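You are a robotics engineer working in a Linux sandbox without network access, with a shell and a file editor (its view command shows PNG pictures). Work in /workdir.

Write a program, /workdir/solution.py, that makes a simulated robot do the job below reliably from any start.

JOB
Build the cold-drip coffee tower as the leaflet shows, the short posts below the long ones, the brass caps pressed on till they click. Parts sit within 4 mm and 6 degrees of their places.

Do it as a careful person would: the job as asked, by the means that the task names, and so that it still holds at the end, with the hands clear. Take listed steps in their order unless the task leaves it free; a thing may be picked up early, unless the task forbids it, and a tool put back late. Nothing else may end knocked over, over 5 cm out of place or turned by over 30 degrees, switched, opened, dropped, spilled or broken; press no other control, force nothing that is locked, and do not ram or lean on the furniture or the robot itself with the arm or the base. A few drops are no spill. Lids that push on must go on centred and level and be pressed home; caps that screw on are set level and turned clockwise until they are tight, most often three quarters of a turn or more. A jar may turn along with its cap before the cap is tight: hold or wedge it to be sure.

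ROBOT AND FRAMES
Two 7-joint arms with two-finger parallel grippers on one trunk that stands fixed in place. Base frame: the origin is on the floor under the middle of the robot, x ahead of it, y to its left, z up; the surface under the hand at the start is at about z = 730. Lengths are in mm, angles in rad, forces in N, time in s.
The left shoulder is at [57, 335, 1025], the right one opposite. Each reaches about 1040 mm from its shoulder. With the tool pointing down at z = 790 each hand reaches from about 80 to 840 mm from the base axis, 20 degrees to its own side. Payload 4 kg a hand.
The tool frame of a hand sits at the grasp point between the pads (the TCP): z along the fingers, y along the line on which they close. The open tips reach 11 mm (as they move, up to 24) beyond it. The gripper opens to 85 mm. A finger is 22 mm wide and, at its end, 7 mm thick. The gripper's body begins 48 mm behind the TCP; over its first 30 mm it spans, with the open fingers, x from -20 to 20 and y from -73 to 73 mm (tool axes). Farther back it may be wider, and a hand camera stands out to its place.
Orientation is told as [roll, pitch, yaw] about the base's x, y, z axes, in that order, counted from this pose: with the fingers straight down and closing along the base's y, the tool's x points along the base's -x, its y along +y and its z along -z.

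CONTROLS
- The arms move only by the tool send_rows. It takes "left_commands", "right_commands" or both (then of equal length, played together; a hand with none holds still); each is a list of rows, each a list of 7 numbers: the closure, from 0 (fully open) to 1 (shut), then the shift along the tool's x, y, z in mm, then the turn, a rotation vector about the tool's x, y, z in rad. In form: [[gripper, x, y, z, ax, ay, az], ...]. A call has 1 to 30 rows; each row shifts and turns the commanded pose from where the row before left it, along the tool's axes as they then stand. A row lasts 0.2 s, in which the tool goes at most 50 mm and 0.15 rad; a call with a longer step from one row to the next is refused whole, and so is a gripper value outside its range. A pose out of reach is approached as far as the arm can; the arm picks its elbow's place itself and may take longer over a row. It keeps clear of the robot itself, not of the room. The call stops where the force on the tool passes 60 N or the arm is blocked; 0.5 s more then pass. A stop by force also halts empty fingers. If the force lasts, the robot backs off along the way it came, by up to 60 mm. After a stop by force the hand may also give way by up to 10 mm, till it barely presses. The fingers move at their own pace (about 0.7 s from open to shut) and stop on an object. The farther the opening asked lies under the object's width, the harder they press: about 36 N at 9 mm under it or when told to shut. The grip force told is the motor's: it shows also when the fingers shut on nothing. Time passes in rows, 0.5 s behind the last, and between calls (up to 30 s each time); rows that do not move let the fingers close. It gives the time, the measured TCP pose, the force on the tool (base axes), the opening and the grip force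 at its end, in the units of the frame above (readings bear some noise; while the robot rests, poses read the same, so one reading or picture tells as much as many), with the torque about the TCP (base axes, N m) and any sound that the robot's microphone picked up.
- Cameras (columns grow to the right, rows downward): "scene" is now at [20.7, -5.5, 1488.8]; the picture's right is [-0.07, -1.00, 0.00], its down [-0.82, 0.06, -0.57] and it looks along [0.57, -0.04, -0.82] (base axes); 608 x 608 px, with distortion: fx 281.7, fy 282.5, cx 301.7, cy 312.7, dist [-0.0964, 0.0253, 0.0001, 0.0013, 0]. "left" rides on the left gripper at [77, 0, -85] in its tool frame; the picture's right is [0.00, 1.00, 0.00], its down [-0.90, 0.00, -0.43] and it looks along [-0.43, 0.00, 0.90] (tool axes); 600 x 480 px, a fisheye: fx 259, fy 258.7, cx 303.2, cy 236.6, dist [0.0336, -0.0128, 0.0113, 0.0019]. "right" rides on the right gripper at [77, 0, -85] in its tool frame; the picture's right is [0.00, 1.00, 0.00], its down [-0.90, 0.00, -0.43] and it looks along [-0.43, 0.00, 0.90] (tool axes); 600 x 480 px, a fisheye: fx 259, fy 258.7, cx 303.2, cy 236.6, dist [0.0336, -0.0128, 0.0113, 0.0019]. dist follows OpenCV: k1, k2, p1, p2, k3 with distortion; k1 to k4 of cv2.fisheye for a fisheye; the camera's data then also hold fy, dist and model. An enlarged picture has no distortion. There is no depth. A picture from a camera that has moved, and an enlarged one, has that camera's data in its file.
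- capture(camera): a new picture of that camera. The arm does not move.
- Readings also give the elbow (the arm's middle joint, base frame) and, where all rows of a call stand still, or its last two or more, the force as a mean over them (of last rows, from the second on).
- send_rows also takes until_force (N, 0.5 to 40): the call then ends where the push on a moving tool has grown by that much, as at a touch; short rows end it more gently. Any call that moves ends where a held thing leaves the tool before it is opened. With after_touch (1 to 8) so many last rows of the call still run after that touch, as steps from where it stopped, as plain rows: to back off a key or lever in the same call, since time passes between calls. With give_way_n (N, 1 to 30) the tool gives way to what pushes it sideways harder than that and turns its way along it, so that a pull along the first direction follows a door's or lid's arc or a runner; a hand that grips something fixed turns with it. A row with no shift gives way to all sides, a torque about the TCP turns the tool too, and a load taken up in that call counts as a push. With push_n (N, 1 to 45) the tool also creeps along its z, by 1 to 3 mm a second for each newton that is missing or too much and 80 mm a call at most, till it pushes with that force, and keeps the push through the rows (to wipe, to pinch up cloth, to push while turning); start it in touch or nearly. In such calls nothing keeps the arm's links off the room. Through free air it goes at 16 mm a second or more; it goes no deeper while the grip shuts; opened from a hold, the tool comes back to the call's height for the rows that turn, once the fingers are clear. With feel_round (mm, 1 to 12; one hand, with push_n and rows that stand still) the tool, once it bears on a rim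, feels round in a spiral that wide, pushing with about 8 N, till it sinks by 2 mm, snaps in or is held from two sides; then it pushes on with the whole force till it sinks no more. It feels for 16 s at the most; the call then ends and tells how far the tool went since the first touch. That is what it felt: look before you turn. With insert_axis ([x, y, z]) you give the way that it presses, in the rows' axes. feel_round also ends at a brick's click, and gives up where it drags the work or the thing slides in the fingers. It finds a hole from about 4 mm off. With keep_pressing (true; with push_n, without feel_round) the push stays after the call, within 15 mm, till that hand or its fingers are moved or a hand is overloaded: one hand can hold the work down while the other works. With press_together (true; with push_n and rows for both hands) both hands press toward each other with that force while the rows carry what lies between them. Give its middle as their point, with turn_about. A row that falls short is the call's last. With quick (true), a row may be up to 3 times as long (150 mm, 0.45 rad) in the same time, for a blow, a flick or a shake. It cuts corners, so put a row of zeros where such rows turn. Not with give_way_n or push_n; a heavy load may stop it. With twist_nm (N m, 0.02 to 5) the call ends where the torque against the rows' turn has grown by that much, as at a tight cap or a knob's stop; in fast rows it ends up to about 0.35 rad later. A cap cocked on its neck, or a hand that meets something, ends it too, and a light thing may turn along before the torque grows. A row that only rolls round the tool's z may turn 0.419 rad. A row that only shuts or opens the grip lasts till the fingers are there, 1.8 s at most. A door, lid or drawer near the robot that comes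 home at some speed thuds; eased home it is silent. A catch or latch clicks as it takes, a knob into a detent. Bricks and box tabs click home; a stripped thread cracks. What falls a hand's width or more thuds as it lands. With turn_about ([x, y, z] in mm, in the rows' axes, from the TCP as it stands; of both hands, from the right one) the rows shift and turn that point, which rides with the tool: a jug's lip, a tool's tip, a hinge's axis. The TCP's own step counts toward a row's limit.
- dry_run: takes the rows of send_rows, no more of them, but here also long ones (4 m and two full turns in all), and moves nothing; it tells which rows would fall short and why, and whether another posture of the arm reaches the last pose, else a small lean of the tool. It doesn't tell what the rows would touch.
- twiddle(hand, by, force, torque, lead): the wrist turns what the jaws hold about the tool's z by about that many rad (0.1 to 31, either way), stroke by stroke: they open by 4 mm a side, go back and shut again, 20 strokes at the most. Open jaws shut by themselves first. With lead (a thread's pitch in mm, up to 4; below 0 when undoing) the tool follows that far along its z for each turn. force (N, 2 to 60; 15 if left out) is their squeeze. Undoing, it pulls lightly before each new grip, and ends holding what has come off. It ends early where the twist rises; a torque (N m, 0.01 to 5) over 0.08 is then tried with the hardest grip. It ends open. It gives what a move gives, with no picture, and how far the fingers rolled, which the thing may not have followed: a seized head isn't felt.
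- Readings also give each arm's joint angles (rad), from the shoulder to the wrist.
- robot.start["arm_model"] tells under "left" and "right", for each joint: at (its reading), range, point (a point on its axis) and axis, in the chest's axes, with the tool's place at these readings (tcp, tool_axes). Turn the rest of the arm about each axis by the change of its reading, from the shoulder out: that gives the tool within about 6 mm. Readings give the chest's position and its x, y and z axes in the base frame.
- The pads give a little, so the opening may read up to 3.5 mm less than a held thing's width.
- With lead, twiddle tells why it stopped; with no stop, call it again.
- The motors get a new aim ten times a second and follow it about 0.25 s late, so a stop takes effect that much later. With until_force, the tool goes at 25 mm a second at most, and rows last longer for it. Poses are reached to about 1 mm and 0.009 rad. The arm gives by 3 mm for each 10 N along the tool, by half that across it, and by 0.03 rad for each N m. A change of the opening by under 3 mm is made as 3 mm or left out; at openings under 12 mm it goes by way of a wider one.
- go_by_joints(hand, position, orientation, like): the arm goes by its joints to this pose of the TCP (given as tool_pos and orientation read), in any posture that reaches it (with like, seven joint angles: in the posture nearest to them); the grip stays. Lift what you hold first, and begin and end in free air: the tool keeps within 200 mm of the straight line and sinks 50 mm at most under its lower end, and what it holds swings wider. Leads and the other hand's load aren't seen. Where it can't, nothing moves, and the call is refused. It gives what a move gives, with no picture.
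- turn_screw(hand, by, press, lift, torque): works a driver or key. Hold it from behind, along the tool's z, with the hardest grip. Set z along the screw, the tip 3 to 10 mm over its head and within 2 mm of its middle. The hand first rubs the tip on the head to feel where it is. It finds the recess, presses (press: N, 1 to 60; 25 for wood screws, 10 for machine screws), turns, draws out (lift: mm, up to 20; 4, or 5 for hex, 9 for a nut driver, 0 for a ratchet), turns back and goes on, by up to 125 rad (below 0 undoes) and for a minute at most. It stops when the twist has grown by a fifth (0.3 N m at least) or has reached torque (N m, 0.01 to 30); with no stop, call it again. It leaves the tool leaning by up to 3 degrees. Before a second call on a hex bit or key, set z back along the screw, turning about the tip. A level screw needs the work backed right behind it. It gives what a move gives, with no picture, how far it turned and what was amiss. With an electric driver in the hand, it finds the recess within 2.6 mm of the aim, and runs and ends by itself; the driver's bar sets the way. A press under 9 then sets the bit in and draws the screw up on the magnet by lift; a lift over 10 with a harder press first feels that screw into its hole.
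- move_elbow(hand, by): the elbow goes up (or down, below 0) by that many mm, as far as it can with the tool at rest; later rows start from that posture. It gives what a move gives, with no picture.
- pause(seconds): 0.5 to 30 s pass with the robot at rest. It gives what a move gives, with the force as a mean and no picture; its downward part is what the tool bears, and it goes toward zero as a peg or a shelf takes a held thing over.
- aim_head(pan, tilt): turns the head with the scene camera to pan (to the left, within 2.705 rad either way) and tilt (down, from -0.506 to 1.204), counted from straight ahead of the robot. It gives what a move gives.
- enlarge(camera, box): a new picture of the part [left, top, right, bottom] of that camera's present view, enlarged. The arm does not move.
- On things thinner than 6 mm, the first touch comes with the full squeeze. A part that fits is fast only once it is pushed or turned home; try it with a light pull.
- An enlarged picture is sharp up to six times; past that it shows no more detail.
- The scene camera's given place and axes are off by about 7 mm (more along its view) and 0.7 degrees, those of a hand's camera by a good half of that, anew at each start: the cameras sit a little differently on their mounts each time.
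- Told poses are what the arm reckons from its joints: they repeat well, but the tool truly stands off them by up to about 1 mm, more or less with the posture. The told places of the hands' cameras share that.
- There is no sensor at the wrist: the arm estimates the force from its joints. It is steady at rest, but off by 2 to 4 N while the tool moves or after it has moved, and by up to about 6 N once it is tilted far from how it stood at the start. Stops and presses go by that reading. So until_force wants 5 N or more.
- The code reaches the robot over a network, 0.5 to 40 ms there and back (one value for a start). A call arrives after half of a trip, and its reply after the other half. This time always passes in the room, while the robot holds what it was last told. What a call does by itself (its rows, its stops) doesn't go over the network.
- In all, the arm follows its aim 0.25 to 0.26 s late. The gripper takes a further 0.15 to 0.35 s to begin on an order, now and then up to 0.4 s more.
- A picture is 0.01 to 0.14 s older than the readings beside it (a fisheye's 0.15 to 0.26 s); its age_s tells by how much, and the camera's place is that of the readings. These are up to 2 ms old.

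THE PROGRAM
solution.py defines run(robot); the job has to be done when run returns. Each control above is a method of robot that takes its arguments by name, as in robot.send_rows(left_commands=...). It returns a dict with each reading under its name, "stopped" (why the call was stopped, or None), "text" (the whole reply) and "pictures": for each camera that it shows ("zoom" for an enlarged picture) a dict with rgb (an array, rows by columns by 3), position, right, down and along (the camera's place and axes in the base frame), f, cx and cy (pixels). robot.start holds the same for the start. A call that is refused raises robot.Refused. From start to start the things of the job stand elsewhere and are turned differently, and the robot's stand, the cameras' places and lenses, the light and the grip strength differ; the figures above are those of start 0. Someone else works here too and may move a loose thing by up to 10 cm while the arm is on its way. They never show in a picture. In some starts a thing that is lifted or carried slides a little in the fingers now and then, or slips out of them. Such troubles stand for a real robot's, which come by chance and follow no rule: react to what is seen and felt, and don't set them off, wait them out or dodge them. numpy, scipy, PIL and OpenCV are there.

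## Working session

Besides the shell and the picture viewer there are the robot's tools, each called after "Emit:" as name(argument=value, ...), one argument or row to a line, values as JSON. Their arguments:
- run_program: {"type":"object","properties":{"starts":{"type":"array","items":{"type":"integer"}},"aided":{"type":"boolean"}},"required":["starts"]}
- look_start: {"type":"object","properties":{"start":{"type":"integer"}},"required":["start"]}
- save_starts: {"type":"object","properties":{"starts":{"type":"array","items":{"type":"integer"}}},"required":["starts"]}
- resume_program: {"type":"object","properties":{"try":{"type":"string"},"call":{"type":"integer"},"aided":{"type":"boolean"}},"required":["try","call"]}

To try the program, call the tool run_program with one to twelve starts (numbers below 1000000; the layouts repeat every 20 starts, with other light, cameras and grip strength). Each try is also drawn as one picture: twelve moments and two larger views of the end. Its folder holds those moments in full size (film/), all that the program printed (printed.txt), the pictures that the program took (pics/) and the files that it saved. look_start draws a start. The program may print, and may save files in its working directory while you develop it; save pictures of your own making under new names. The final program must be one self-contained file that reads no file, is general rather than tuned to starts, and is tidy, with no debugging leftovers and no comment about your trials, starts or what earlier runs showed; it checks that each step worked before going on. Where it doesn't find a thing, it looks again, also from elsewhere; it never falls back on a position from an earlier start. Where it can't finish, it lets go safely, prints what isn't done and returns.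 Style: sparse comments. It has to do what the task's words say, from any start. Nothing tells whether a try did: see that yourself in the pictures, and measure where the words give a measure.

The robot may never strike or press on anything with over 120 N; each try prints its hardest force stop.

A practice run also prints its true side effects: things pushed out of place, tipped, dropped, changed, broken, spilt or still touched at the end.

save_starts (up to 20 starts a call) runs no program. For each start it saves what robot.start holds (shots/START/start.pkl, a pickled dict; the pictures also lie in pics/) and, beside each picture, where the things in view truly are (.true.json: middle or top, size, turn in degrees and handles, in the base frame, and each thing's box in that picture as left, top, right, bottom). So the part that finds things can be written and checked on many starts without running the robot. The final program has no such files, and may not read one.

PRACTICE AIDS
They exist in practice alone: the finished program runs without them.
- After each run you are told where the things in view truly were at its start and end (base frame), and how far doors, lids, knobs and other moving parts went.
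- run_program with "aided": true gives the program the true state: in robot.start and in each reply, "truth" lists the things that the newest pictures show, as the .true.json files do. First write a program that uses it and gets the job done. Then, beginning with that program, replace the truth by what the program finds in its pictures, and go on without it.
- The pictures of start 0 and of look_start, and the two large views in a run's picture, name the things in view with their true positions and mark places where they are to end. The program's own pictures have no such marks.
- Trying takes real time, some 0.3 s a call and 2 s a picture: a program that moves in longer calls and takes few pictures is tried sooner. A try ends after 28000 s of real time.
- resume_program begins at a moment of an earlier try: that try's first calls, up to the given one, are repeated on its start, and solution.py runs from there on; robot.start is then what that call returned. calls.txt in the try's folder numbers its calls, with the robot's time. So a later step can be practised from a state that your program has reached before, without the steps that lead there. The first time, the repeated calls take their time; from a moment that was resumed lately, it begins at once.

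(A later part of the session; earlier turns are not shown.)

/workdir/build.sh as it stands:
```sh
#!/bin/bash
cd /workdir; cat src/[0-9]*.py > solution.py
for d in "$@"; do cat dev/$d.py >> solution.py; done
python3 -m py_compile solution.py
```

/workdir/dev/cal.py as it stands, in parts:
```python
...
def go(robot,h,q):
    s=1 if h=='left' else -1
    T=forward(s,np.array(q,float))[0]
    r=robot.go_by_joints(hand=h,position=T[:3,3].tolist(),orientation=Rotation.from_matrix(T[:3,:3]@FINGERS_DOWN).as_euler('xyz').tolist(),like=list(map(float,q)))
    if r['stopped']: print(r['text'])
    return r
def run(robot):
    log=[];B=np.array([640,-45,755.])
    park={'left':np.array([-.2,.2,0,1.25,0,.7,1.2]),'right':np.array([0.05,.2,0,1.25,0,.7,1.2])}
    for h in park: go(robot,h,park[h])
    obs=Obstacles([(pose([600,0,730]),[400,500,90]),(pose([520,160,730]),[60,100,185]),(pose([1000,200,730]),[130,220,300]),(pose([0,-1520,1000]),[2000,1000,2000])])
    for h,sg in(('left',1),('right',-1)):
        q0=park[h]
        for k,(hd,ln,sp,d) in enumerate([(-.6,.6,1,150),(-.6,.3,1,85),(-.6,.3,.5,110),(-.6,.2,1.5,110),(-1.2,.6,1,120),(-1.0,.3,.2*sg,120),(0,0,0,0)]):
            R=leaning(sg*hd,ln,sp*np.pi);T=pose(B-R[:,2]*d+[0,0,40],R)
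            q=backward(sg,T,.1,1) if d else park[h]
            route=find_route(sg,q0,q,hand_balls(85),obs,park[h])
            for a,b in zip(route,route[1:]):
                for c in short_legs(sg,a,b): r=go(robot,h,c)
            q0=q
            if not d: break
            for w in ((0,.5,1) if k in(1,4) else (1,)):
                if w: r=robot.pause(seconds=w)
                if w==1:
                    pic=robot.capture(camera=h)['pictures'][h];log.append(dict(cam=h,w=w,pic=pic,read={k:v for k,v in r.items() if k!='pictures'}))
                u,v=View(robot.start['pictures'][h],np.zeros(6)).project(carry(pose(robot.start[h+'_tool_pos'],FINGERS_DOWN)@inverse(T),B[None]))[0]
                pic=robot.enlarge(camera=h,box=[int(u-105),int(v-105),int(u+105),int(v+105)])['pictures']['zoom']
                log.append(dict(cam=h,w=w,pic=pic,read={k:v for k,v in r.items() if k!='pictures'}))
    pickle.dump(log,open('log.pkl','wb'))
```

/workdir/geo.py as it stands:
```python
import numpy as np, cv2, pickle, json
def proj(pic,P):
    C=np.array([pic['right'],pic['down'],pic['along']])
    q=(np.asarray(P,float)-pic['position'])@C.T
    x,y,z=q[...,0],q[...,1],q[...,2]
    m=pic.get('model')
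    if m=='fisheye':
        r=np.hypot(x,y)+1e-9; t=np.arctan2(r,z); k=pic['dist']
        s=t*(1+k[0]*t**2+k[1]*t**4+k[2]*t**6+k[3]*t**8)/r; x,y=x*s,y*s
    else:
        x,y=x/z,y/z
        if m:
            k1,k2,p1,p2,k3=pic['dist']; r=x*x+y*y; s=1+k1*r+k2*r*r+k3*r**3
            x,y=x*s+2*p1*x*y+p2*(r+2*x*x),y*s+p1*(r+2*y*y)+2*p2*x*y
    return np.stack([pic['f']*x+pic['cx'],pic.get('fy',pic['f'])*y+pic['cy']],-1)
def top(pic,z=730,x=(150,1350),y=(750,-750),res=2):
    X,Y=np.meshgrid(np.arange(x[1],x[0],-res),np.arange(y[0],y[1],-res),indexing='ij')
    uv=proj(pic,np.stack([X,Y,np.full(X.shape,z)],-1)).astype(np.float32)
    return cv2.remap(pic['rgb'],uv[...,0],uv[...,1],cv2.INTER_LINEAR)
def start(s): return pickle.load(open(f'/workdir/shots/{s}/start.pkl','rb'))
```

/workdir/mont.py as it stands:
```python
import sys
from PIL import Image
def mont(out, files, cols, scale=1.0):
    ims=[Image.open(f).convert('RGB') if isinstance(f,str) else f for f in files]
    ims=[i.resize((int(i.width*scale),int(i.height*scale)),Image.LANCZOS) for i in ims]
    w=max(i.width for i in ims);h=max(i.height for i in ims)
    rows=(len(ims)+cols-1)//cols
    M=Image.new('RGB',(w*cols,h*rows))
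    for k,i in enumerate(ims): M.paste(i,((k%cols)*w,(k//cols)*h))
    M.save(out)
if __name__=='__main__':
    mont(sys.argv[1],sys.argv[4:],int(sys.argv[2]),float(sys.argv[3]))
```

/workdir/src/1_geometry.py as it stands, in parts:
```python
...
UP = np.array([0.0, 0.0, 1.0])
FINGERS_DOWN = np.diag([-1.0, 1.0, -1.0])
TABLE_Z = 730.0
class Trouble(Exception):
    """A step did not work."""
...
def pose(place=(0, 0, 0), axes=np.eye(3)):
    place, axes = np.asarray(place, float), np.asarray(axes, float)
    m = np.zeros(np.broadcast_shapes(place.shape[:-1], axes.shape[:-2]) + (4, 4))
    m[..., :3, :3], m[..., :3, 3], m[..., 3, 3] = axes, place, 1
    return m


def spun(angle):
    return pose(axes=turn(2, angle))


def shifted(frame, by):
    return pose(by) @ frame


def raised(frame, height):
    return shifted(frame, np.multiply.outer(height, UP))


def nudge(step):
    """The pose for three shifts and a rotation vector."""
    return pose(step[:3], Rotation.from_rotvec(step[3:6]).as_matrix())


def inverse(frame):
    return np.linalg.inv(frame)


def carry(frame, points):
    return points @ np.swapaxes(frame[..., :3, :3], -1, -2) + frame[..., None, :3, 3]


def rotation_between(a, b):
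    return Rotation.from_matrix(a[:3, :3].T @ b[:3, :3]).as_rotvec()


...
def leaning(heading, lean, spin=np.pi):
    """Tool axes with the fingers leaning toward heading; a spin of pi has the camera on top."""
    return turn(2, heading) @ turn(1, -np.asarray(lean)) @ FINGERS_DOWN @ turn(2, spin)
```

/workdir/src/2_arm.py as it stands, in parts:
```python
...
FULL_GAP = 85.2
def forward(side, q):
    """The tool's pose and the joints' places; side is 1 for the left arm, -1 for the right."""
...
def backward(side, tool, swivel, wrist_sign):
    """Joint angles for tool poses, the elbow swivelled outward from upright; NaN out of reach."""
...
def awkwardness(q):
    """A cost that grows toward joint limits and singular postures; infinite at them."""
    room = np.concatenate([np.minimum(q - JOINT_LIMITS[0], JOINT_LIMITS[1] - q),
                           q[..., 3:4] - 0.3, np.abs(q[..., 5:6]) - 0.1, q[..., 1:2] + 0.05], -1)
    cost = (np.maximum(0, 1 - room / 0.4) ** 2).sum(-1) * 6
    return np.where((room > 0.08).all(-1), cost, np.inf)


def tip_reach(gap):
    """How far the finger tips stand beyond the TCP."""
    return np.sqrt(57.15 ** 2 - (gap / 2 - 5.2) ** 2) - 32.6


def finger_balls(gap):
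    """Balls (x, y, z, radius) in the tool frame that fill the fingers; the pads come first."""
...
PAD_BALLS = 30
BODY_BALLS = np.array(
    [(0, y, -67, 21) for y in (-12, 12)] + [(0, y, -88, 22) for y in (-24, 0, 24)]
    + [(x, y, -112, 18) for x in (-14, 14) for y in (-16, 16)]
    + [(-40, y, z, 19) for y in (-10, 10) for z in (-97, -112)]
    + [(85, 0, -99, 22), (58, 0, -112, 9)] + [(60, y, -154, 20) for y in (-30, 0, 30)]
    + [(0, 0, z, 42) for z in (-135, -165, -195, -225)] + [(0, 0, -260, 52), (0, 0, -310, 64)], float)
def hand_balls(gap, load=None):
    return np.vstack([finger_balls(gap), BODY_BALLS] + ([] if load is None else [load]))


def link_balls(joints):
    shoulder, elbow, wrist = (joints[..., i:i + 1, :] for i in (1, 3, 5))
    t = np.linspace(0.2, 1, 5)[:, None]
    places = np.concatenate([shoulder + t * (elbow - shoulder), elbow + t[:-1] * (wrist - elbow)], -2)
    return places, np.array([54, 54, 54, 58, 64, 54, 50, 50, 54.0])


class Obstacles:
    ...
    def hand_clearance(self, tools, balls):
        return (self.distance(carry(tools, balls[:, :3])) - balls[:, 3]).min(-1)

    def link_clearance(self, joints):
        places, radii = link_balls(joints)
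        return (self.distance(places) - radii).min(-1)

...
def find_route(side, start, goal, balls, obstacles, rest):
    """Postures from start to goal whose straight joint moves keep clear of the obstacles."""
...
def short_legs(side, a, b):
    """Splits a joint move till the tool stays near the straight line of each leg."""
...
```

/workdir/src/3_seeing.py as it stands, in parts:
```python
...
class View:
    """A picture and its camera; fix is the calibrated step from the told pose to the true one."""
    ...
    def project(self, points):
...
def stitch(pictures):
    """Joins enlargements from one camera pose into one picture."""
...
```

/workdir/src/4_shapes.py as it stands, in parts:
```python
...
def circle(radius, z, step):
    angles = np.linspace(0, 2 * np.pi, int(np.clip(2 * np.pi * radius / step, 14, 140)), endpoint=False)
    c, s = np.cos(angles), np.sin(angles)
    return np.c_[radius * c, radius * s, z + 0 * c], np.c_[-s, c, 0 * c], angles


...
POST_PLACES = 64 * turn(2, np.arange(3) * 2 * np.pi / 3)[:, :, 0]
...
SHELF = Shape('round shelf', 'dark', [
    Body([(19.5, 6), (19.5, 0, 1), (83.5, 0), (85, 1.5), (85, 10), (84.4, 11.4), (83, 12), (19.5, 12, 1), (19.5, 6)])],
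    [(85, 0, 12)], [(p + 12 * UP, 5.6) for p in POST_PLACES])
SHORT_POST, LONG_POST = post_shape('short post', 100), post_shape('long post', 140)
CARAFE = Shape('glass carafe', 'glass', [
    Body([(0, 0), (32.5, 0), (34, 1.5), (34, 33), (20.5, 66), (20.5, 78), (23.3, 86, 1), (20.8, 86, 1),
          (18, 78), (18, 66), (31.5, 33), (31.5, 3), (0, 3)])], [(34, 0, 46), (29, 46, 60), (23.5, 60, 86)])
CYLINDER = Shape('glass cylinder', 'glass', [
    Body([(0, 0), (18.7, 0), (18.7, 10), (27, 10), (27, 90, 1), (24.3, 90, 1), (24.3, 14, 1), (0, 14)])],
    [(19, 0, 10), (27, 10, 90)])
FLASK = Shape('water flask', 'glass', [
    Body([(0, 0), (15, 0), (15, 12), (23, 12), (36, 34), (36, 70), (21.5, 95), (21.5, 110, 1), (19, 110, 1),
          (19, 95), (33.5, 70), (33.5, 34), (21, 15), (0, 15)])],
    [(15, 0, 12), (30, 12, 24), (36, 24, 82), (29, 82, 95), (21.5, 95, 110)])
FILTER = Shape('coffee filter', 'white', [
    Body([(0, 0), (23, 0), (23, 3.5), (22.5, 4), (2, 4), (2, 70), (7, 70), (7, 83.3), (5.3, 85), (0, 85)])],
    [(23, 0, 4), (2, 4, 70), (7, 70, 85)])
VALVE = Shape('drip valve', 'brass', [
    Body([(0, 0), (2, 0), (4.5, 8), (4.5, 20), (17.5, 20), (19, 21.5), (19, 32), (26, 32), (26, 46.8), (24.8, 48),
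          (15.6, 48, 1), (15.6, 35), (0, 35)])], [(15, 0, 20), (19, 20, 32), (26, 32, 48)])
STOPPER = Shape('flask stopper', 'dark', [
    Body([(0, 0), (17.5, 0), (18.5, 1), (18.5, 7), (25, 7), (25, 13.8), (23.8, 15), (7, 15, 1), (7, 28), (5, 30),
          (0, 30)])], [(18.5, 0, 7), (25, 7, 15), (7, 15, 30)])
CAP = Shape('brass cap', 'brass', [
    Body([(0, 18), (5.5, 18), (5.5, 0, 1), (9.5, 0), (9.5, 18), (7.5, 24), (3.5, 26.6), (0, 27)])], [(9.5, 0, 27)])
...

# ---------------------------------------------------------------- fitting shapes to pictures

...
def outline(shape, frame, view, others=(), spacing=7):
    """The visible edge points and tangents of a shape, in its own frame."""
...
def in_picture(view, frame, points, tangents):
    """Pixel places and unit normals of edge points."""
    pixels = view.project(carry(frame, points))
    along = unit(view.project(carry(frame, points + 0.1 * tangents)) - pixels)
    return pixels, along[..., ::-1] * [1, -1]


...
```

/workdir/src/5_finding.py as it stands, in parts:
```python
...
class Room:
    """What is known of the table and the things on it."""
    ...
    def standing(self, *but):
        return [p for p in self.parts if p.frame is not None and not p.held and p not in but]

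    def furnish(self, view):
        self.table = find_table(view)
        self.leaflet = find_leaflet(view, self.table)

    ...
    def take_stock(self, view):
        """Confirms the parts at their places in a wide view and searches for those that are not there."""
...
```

View /workdir/my/a.png

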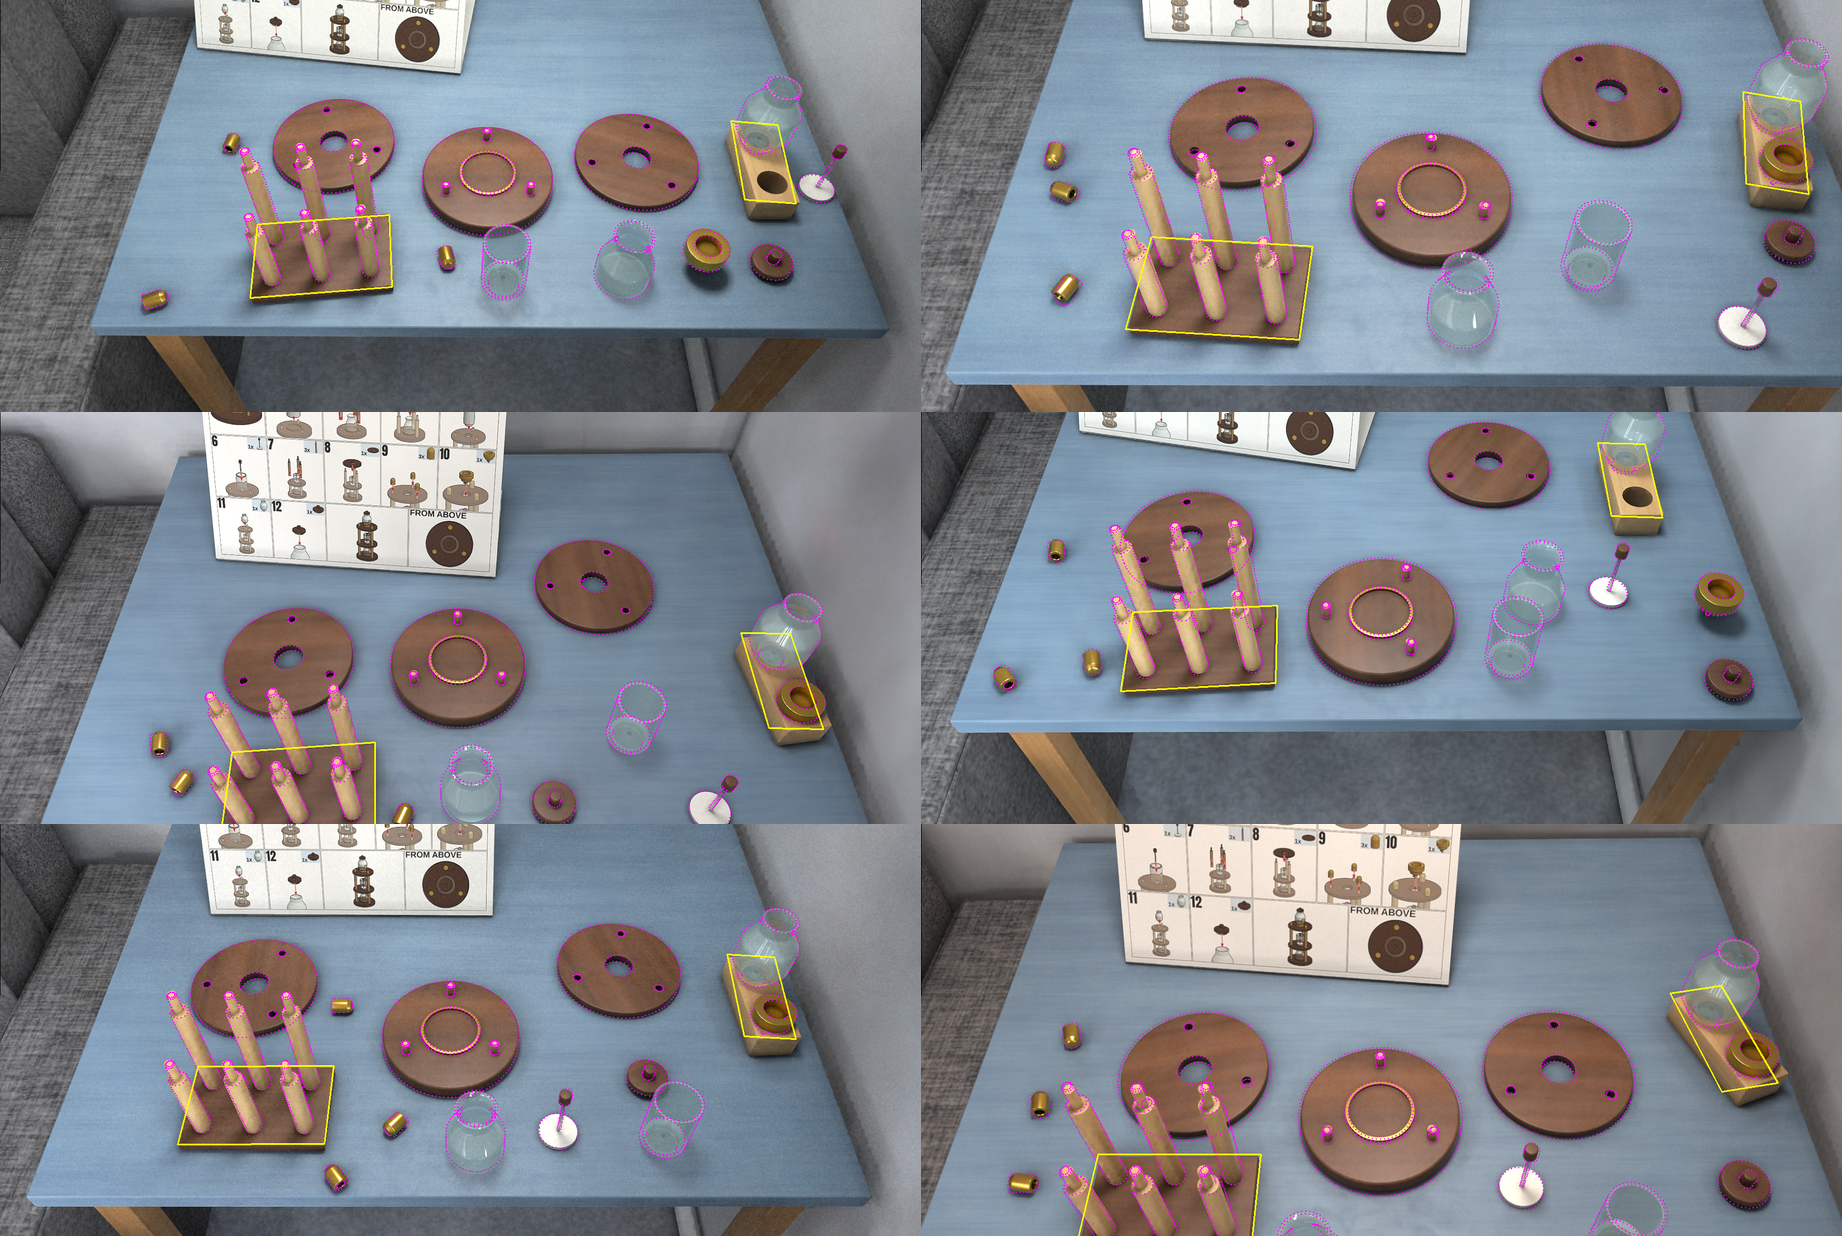

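```bash
cd /workdir
cat > src/6_robot.py <<'E'
# ---------------------------------------------------------------- driving the arms

SWIVELS = (-0.7, -0.35, 0.0, 0.3, 0.6, 0.9)


class Link:
    """The robot and its latest readings."""

    def __init__(self, robot):
        self.robot, self.now, self.cameras = robot, dict(robot.start), dict(robot.start['pictures'])

    def call(self, control, **arguments):
        try:
            reply = getattr(self.robot, control)(**arguments)
        except self.robot.Refused as refusal:
            raise Trouble(f'{control} was refused: {refusal}')
        self.now.update(reply)
        return reply

    def capture(self, camera):
        return self.call('capture', camera=camera)['pictures'][camera]

    def enlarge(self, camera, centre, size):
        """A square enlargement, moved as far as needed to lie within the camera's picture."""
        whole = np.array(self.cameras[camera]['rgb'].shape[1::-1])
        size = min(size, whole.min())
        corner = np.clip(centre - size / 2, 0, whole - size)
        box = [int(v) for v in (*corner, *(corner + size))]
        return self.call('enlarge', camera=camera, box=box)['pictures']['zoom']


class Arm:
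    def __init__(self, link, name, room):
        self.link, self.name, self.room, self.other = link, name, room, None
        self.side = 1 if name == 'left' else -1
        self.rest = np.array([-0.2 if name == 'left' else 0.05, 0.2, 0, 1.25, 0, 0.7, 1.2])
        self.fix, self.calibrated = np.zeros(6), False
        self.mounts = [inverse(self.tool) @ View(link.cameras[name], self.fix).told]
        self.aim, self.opening = self.tool, FULL_GAP
        self.load = self.hold = None        # the part in the fingers and its pose in the tool frame

    def reading(self, what):
        return np.array(self.link.now[f'{self.name}_{what}'], float)

    @property
    def tool(self):
        return pose(self.reading('tool_pos'), Rotation.from_euler('xyz', self.reading('orientation')).as_matrix() @ FINGERS_DOWN)

    @property
    def q(self):
        return self.reading('joint angles')

    @property
    def gap(self):
        return float(self.reading('finger_gap'))

    @property
    def mount(self):
        """The camera's told pose in the tool frame, averaged over all pictures."""
        mean = np.mean(self.mounts, 0)
        return pose(mean[:3, 3], Rotation.from_matrix(mean[:3, :3]).as_matrix())

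    def balls(self):
        if self.load is None:
            return hand_balls(self.gap)
        load = self.load.shape.balls()
        return hand_balls(self.gap, np.c_[carry(self.hold, load[:, :3]), load[:, 3]])

    def room_balls(self, balls):
        """The given balls of the hand and those of the links, in the base frame."""
        return np.vstack([np.c_[carry(self.tool, balls[:, :3]), balls[:, 3]], np.c_[link_balls(forward(self.side, self.q)[1])]])

    def obstacles(self, *but, top=True):
        coarse = np.vstack([BODY_BALLS[BODY_BALLS[:, 3] > 21], [(0, y, -30, 55) for y in (-25, 25)]])
        return self.room.obstacles(*but, arms=self.other.room_balls(coarse), top=top)

    def postures(self, paths, obstacles):
        """For each path of tool poses the cost and joint angles of the best posture along it."""
        choices = [(swivel, sign) for swivel in SWIVELS for sign in (1, -1)]
        q = np.stack([backward(self.side, paths, np.full(paths.shape[:-2], s), sign) for s, sign in choices])
        cost = awkwardness(q).max(-1) + np.array([1.5 * (s - 0.1) ** 2 + 0.5 * (sign < 0) for s, sign in choices])[:, None]
        cost[~(np.abs(np.diff(q, axis=-2)).sum(-2).max(-1) < 1.2)] = np.inf
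        fit = np.isfinite(cost)
        if fit.any():
            room = obstacles.link_clearance(forward(self.side, q[fit])[1]).min(-1)
            cost[fit] += np.where(room > 15, np.maximum(0, 45 - room) / 4, np.inf) \
                + 0.3 * np.abs(q[fit][:, 0] - self.rest) @ [1, 1, 1, 0, 1, 0, 0.5]
        best = cost.argmin(0), np.arange(len(paths))
        return cost[best], q[best]

    def jump(self, tool, like):
        """One move by the joints."""
        angles = Rotation.from_matrix(tool[:3, :3] @ FINGERS_DOWN).as_euler('xyz')
        reply = self.link.call('go_by_joints', hand=self.name, position=tool[:3, 3].tolist(),
                               orientation=angles.tolist(), like=like.tolist())
        self.aim = self.tool if reply['stopped'] else tool
        if reply['stopped']:
            raise Trouble(f'the {self.name} arm was stopped: {reply["stopped"]}')

    def travel(self, goal, tool=None):
        """Goes to a posture along a clear route."""
        route = find_route(self.side, self.q, goal, self.balls(), self.obstacles(), self.rest)
        legs = [q for a, b in zip(route, route[1:]) for q in short_legs(self.side, a, b)]
        for q in legs:
            self.jump(tool if q is legs[-1] and tool is not None else forward(self.side, q)[0], q)

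    def park(self):
        if np.abs(self.q - self.rest).max() > 0.1:
            self.travel(self.rest)

    def rows(self, steps, **options):
        rows = [[1 - self.opening / FULL_GAP, *map(float, step)] for step in steps]
        return self.link.call('send_rows', **{f'{self.name}_commands': rows}, **options)

    def glide(self, goal, stride=15.0, **options):
        """Moves straight to a tool pose; tells whether it got there without a stop."""
        shift, swing = goal[:3, 3] - self.aim[:3, 3], rotation_between(self.aim, goal)
        count = int(min(max(np.linalg.norm(shift) / stride, np.linalg.norm(swing) / 0.06) + 1, 30))
        axes = [self.aim[:3, :3] @ Rotation.from_rotvec(swing * k / count).as_matrix() for k in range(count)]
        reply = self.rows([np.r_[shift @ a, swing] / count for a in axes], **options)
        self.aim = self.tool if reply['stopped'] else goal
        return not reply['stopped']

    def open_to(self, gap):
        self.opening = float(np.clip(gap, 0, FULL_GAP))
        self.rows(np.zeros((1, 6)))

    def look(self, points=None, settle=True):
        """A view from the hand's camera, enlarged to the given points; its tool is the hand's exact pose."""
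        if settle:
            self.link.call('pause', seconds=0.5)
        if points is None:
            picture = self.link.capture(self.name)
        else:
            whole = View(self.link.cameras[self.name], self.fix)
            whole.frame = self.tool @ self.mount @ nudge(self.fix)
            pixels = np.clip(whole.project(points), 0, whole.image.shape[1::-1])
            picture = self.link.enlarge(self.name, (pixels.min(0) + pixels.max(0)) / 2, max(np.ptp(pixels, axis=0).max(), 100))
        view = View(picture, self.fix, self.room_balls(finger_balls(self.gap))[:-9])
        self.mounts.append(inverse(self.tool) @ view.told)
        view.tool = view.told @ inverse(self.mount)
        return view


def surround(part, margin, frame=None):
    """Points round a part, to frame a picture of it."""
    rims = [circle(r + margin, z, 30)[0] for r, low, high in part.shape.hull for z in (low - margin / 2, high + margin / 2)]
    return carry(part.frame if frame is None else frame, np.vstack(rims))


def calibrate(sightings, sigmas, part_sigma):
    """The camera's fix that best explains sightings (view, part, pose as seen); the parts are moved too."""
    parts = list({part: 0 for _, part, _ in sightings})
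    marks = []
    for view, part, seen in sightings:
        points, tangents = outline(part.shape, seen, view, spacing=20)
        marks.append((view, parts.index(part), points, *in_picture(view, seen, points, tangents), view.scale(seen[:3, 3])))

    def placed(x, k):
        dx, dy, yaw = x[6 + 3 * k:9 + 3 * k] * part_sigma
        return shifted(parts[k].frame, [dx, dy, 0]) @ spun(yaw / 60)

    def misses(x):
        found = [x]
        for view, k, points, pixels, normals, scale in marks:
            view.frame = view.told @ nudge(x[:6] * sigmas)
            miss = ((view.project(carry(placed(x, k), points)) - pixels) * normals).sum(1) / scale
            found.append(miss * 40 / np.sqrt(len(miss)))
        return np.concatenate(found)

    x = np.zeros(6 + 3 * len(parts))
    for slack in (30, 1.5):
        x = least_squares(misses, x, loss='soft_l1', f_scale=slack).x
    error = np.median(np.abs(misses(x))) * np.sqrt(np.mean([len(m[2]) for m in marks])) / 40
    return x[:6] * sigmas, {part: placed(x, k) for k, part in enumerate(parts)}, error
E
cat > src/7_planning.py <<'E'
# ---------------------------------------------------------------- choosing a grasp

@dataclass(eq=False)
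class Grip:
    width: float
    height: float           # of the grasp point on the part's axis
    depth: float            # how far the finger tips reach past that point
    leans: tuple            # angles in degrees between the fingers and the axis
    spare: float = 7        # room on each side of the open fingers
    offset: float = 0       # of the grasp point along the line of closing
    cost: float = 0

    @property
    def opening(self):
        return min(self.width + 2 * self.spare, FULL_GAP)

    def tool(self, lean, spin):
        """The tool's pose in the part's frame."""
        return pose([0, self.offset, self.height], leaning(0, np.radians(lean), spin)) \
            @ pose([0, 0, self.depth - tip_reach(self.width)])


GRIPS = {
    SHORT_POST: [Grip(20, 82, 14, (35, 45, 25, 60, 75))],
    LONG_POST: [Grip(20, 118, 14, (35, 45, 25, 60, 75))],
    CARAFE: [Grip(68, 24, 10, (55, 65, 45)), Grip(45, 80, 10, (30, 20, 45, 60, 90), cost=5)],
    CYLINDER: [Grip(54, 70, 14, (35, 25, 45, 60, 75))],
    FILTER: [Grip(14, 78, 7, (20, 10, 30, 45), spare=6)],
    VALVE: [Grip(52, 42, 6, (25, 35, 15, 45), spare=6)],
    FLASK: [Grip(43, 104, 8, (35, 45, 25, 60))],
    STOPPER: [Grip(14, 25, 4.5, (30, 20, 40), spare=6)],
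    CAP: [Grip(19, 15, 5, (70, 60, 80), spare=6)],
    SHELF: [Grip(68, 1 + 11 * np.sin(np.radians(lean)), 0, (lean,), spare=9, offset=offset, cost=lean / 5)
            for lean in (0, 6, 12, 18, 24, 30) for offset in (-51, 51)],
}
SPINS = np.arange(24) * np.pi / 12
LOOK_BACK, LEAVE_BACK, LIFT = 80.0, 60.0, 60.0


@dataclass
class Seat:
    """Where a part is to go: its pose there, how deep it goes in, and the parts that take it."""
    frame: np.ndarray
    depth: float
    takers: list


@dataclass
class Plan:
    cost: float
    arm: Arm
    grip: Grip
    on_part: np.ndarray     # the tool's pose in the part's frame
    posture: np.ndarray     # for the look before the grasp


def backed(tool, distance):
    return tool @ pose([0, 0, -distance])


def crowding(obstacles, paths, balls, least=2.0):
    """A cost for how near the hand comes to things along each path."""
    room = obstacles.hand_clearance(paths, balls).min(-1)
    return np.where(room > least, 12 * np.maximum(0, 1 - room / 22) ** 2, np.inf)


def path_costs(arm, paths, balls, obstacles):
    cost, q = arm.postures(paths[:, [0, len(paths[0]) // 2, -1]], obstacles)
    fit = np.isfinite(cost)
    if fit.any():
        cost[fit] += crowding(obstacles, paths[fit], balls)
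    return cost, q[:, 0]


def placing(arm, part, grip, hold, seat, obstacles):
    """Costs, first postures and the part's spins for all ways to set a part so held on its seat."""
    spins = SPINS[::8] if part.shape is SHELF else SPINS
    tools = seat.frame @ spun(spins) @ inverse(hold)
    paths = np.stack([raised(tools, seat.depth + 25), raised(tools, seat.depth / 2), tools,
                      backed(tools, LEAVE_BACK / 3), backed(tools, LEAVE_BACK)], 1)
    return *path_costs(arm, paths, hand_balls(grip.opening), obstacles), spins


def plan_move(arms, part, seat, shunned=()):
    """The best way to take a part where it stands and set it on its seat."""
    plans = []
    for arm in arms:
        obstacles = arm.room.obstacles(part, top=False)
        for grip in GRIPS[part.shape]:
            for rank, lean in enumerate(grip.leans):
                for spin in (np.pi, 0):
                    on_part = spun(SPINS) @ grip.tool(lean, spin)
                    tools = part.frame @ on_part
                    paths = np.stack([backed(tools, LOOK_BACK), backed(tools, LOOK_BACK / 3), tools,
                                      raised(tools, LIFT / 3), raised(tools, LIFT)], 1)
                    cost, q = path_costs(arm, paths, hand_balls(grip.opening), obstacles)
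                    cost[~clears_table(tools, grip)] = np.inf
                    cost += grip.cost + 0.5 * rank + 3 * (not arm.calibrated)
                    if part.shape is not SHELF and np.isfinite(cost).any():
                        cost += placing(arm, part, grip, inverse(on_part[0]), seat, obstacles)[0].min()
                    elif np.isfinite(cost).any():
                        cost += np.tile([placing(arm, part, grip, inverse(t), seat, obstacles)[0].min() for t in on_part[:8]], 3)
                    plans += [Plan(cost[k], arm, grip, on_part[k], q[k]) for k in np.flatnonzero(np.isfinite(cost))]
    if not plans:
        raise Trouble(f'no hand can take the {part.shape.name} there')
    return min(plans, key=lambda plan: plan.cost)


def clears_table(tools, grip):
    tips = np.array([(x, y, tip_reach(grip.width)) for x in (-11, 11) for y in (-grip.opening / 2, grip.opening / 2)])
    rest = hand_balls(grip.opening)[PAD_BALLS:]
    return (carry(tools, tips)[..., 2].min(-1) > TABLE_Z + 0.6) \
        & ((carry(tools, rest[:, :3])[..., 2] - rest[:, 3]).min(-1) > TABLE_Z + 5)
E
./build.sh; cat > t5.py <<'E'
from viz import *
import time,sys
from geo import start
class Rb:
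    def __init__(s,k): s.start=start(k)
def seats(base):
    up=lambda z,p=np.zeros(3):base@pose(p+UP*z)
    order=POST_PLACES[np.argsort(-carry(base,POST_PLACES)[:,0])]
    return [(CARAFE,up(20),4)]+[(SHORT_POST,up(20,p),18) for p in order]+[(SHELF,up(120),28),(CYLINDER,up(122),10),(FILTER,up(136),76)]+[(LONG_POST,up(132,p),16) for p in order]+[(SHELF,up(272),28)]+[(CAP,up(284,p),16) for p in order]+[(VALVE,up(252),32),(FLASK,up(288),12),(STOPPER,up(391),7)]
for s in map(int,sys.argv[1:]):
    log=pickle.load(open(f'runs/007_start{s}/log.pkl','rb'))
    R=Room();R.furnish(View(log[0],np.zeros(6)));R.take_stock(View(stitch(log[1:]),np.zeros(6)))
    L=Link(Rb(s));arms=[Arm(L,n,R) for n in('left','right')]
    for sh,F,d in seats(R.base.frame):
        t=time.time();c=[p for p in R.standing() if p.shape is sh and not p.built]
        if not c: continue
        p=c[0];seat=Seat(F,d,[])
        try:
            pl=plan_move(arms,p,seat);T=p.frame@pl.on_part
            c,q,sp=placing(pl.arm,p,pl.grip,inverse(pl.on_part),seat,R.obstacles(p,top=False));k=c.argmin()
            print(s,sh.name,pl.arm.name,'cost %.1f (place %.1f) w%d lean %d head %d'%(pl.cost,c[k],pl.grip.width,np.degrees(np.arccos(-pl.on_part[2,2])),np.degrees(np.arctan2(T[1,2],T[0,2]))),pl.posture.round(1),q[k].round(1),'%.1fs'%(time.time()-t))
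        except Trouble as e: print(s,e)
        p.frame=F;p.built=True
E
python3 t5.py 0 6
```

```text
0 glass carafe right cost 9.0 (place 0.4) w45 lean 29 head 75 [-0.2  0.5  0.   2.  -0.8  0.8  2.1] [ 0.   0.9 -0.4  1.3 -0.2  0.7  1.2] 1.2s
0 short post left cost 5.5 (place 1.3) w20 lean 35 head 20 [ 0.5  0.5 -0.6  2.   1.2  1.   0.9] [ 0.5  0.9 -0.4  1.2  1.   0.8  1.8] 0.9s
0 short post right cost 5.7 (place 1.0) w20 lean 35 head 50 [ 0.3  0.8 -0.9  1.8  1.5  0.5 -1.2] [ 0.3  1.1 -0.   0.7 -0.6  1.5  1.9] 1.1s
0 short post right cost 5.2 (place 0.5) w20 lean 35 head 50 [ 0.4  0.8 -0.9  1.7  1.4  0.6 -1.2] [ 0.1  0.7 -0.   1.6 -0.8  0.8  1.8] 1.1s
0 round shelf right cost 3.6 (place 0.4) w68 lean 0 head 0 [ 0.2  0.8 -0.   1.3  0.   1.   1.3] [ 0.5  0.8 -0.   1.   0.   1.3  1.4] 4.6s
0 glass cylinder right cost 4.0 (place 0.4) w54 lean 35 head 75 [ 0.2  0.5 -0.   2.1 -1.2  0.6  2.1] [ 0.3  0.6 -0.   1.5 -0.7  0.7  1.2] 1.3s
0 no hand can take the coffee filter there
0 long post right cost 3.9 (place 0.4) w20 lean 35 head 80 [ 0.2  0.7 -0.5  1.5 -0.3  0.6  1.1] [ 0.2  0.7  0.   1.1 -0.5  1.   1. ] 0.9s
0 long post right cost 3.9 (place 0.4) w20 lean 35 head 80 [ 0.3  0.7 -0.4  1.4 -0.3  0.6  1. ] [ 0.4  0.5  0.   1.4 -0.5  0.8  1. ] 0.9s
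0 long post right cost 3.9 (place 0.3) w20 lean 35 head 95 [ 0.4  0.9 -0.4  1.1 -0.3  0.9  1.2] [ 0.2  0.4  0.   1.5 -0.6  0.9  1.2] 1.0s
0 round shelf left cost 6.8 (place 1.0) w68 lean 11 head -58 [ 0.2  0.8 -0.   1.3 -0.2  0.9  1. ] [ 0.5  0.8  0.   0.6 -0.1  1.6  0.8] 4.2s
0 brass cap left cost 12.6 (place 8.8) w19 lean 70 head 0 [-0.2  0.8 -0.4  1.6  0.6  0.5  2.7] [ 0.1  1.  -0.   0.8 -1.2  1.4  1.8] 0.4s
0 brass cap left cost 12.2 (place 8.7) w19 lean 70 head 108 [ 0.2  0.6 -0.   1.8  0.4  0.9  0.8] [ 0.   0.7  0.   1.3 -1.3  1.4  2.1] 0.3s
0 brass cap right cost 12.6 (place 8.7) w19 lean 70 head 17 [ 0.4  0.7 -0.5  1.8  0.9  0.6  1.9] [-0.1  0.4 -0.   1.9 -1.6  1.   2.3] 0.4s
0 drip valve right cost 12.2 (place 7.8) w52 lean 14 head 59 [-0.1  0.5 -0.   1.9 -0.4  0.7  1.5] [ 0.4  0.7 -0.   0.7 -0.1  1.5  0.4] 0.9s
0 water flask right cost 4.2 (place 0.4) w43 lean 35 head -45 [ 0.2  0.6 -0.   1.6  0.8  0.7 -1.5] [ 0.3  0.5 -0.   1.  -0.4  1.2  0.8] 0.5s
0 flask stopper right cost 7.6 (place 4.2) w14 lean 29 head -150 [ 0.1  1.  -0.   1.   0.2  1.6  0.4] [ 0.4  0.6 -0.4  0.8  0.6  1.4  2.4] 0.5s
6 glass carafe right cost 8.9 (place 0.5) w45 lean 29 head 75 [-0.1  0.7 -0.   1.5 -0.7  0.9  1.8] [ 0.1  0.8 -0.4  1.5 -0.2  0.6  1.2] 1.1s
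6 short post left cost 5.7 (place 1.8) w20 lean 35 head 48 [ 0.5  0.7 -0.5  1.7  1.   1.2  0.8] [ 0.1  0.9 -0.8  1.5  1.3  0.6  2.1] 1.1s
6 short post right cost 5.6 (place 0.9) w20 lean 35 head 48 [ 0.3  0.8 -0.9  1.7  1.3  0.6 -1.1] [ 0.2  0.9 -0.4  1.3 -0.4  0.8  1.4] 1.2s
6 short post left cost 5.2 (place 1.4) w20 lean 35 head -56 [-0.4  0.4  0.   2.1 -1.   0.7 -1. ] [ 0.5  0.9 -0.8  1.5  1.3  1.2  1.1] 1.1s
6 round shelf right cost 8.9 (place 0.5) w68 lean 24 head 29 [ 0.2  1.1  0.   0.9 -0.2  0.8  0.4] [ 0.3  0.8  0.   1.1 -0.4  1.3  1.9] 1.7s
6 glass cylinder right cost 4.0 (place 0.4) w54 lean 35 head 119 [-0.   0.9  0.   1.2 -0.5  1.4  2.3] [ 0.4  0.5  0.   1.6 -0.7  0.6  1.2] 0.9s
6 no hand can take the coffee filter there
6 long post right cost 4.6 (place 0.4) w20 lean 35 head 63 [ 0.3  0.7 -0.5  1.5 -0.   0.4  0.5] [ 0.3  0.6 -0.   1.3 -0.6  0.9  1.1] 1.0s
6 long post right cost 4.0 (place 0.4) w20 lean 35 head 78 [ 0.4  0.8 -0.4  1.3 -0.2  0.7  0.9] [ 0.5  0.5  0.   1.4 -0.5  0.8  0.9] 0.9s
6 long post left cost 4.0 (place 0.5) w20 lean 35 head -41 [-0.2  0.4  0.   2.  -1.   0.6  1.8] [ 0.1  0.6 -0.5  1.3 -0.3  1.   1.2] 1.0s
6 round shelf left cost 4.6 (place 1.2) w68 lean 0 head 0 [ 0.2  1.   0.   1.  -0.   1.2  0.7] [ 0.5  0.8 -0.4  0.7  0.3  1.7  0.8] 3.5s
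6 brass cap left cost 18.6 (place 8.7) w19 lean 70 head 17 [-0.3  0.6 -0.6  2.1  1.2  0.5  1.6] [ 0.1  0.8  0.   1.2 -1.3  1.3  2. ] 0.5s
6 brass cap left cost 12.2 (place 8.7) w19 lean 70 head -144 [-0.3  0.9  0.   1.2 -0.1  1.4 -0.3] [-0.1  0.7  0.   1.5 -1.2  1.4  2.1] 0.4s
6 brass cap left cost 12.6 (place 8.8) w19 lean 70 head 17 [-0.3  0.8 -0.4  1.6  0.7  0.6  2.3] [ 0.2  0.4 -0.   1.9 -1.6  1.   2.3] 0.4s
6 drip valve right cost 12.3 (place 7.8) w52 lean 14 head -45 [ 0.   0.6 -0.   1.7  0.3  0.7 -1. ] [ 0.4  0.7 -0.   0.8 -0.2  1.5  0.9] 0.6s
6 water flask right cost 3.9 (place 0.4) w43 lean 35 head 0 [ 0.   0.7 -0.   1.3  0.   0.5 -0. ] [ 0.3  0.4 -0.   1.1 -0.4  1.2  0.8] 0.4s
6 flask stopper right cost 7.6 (place 4.2) w14 lean 29 head -150 [0.1 1.  0.  1.  0.2 1.6 0.4] [ 0.4  0.5 -0.5  1.   0.5  1.3  2.6] 0.4s
```

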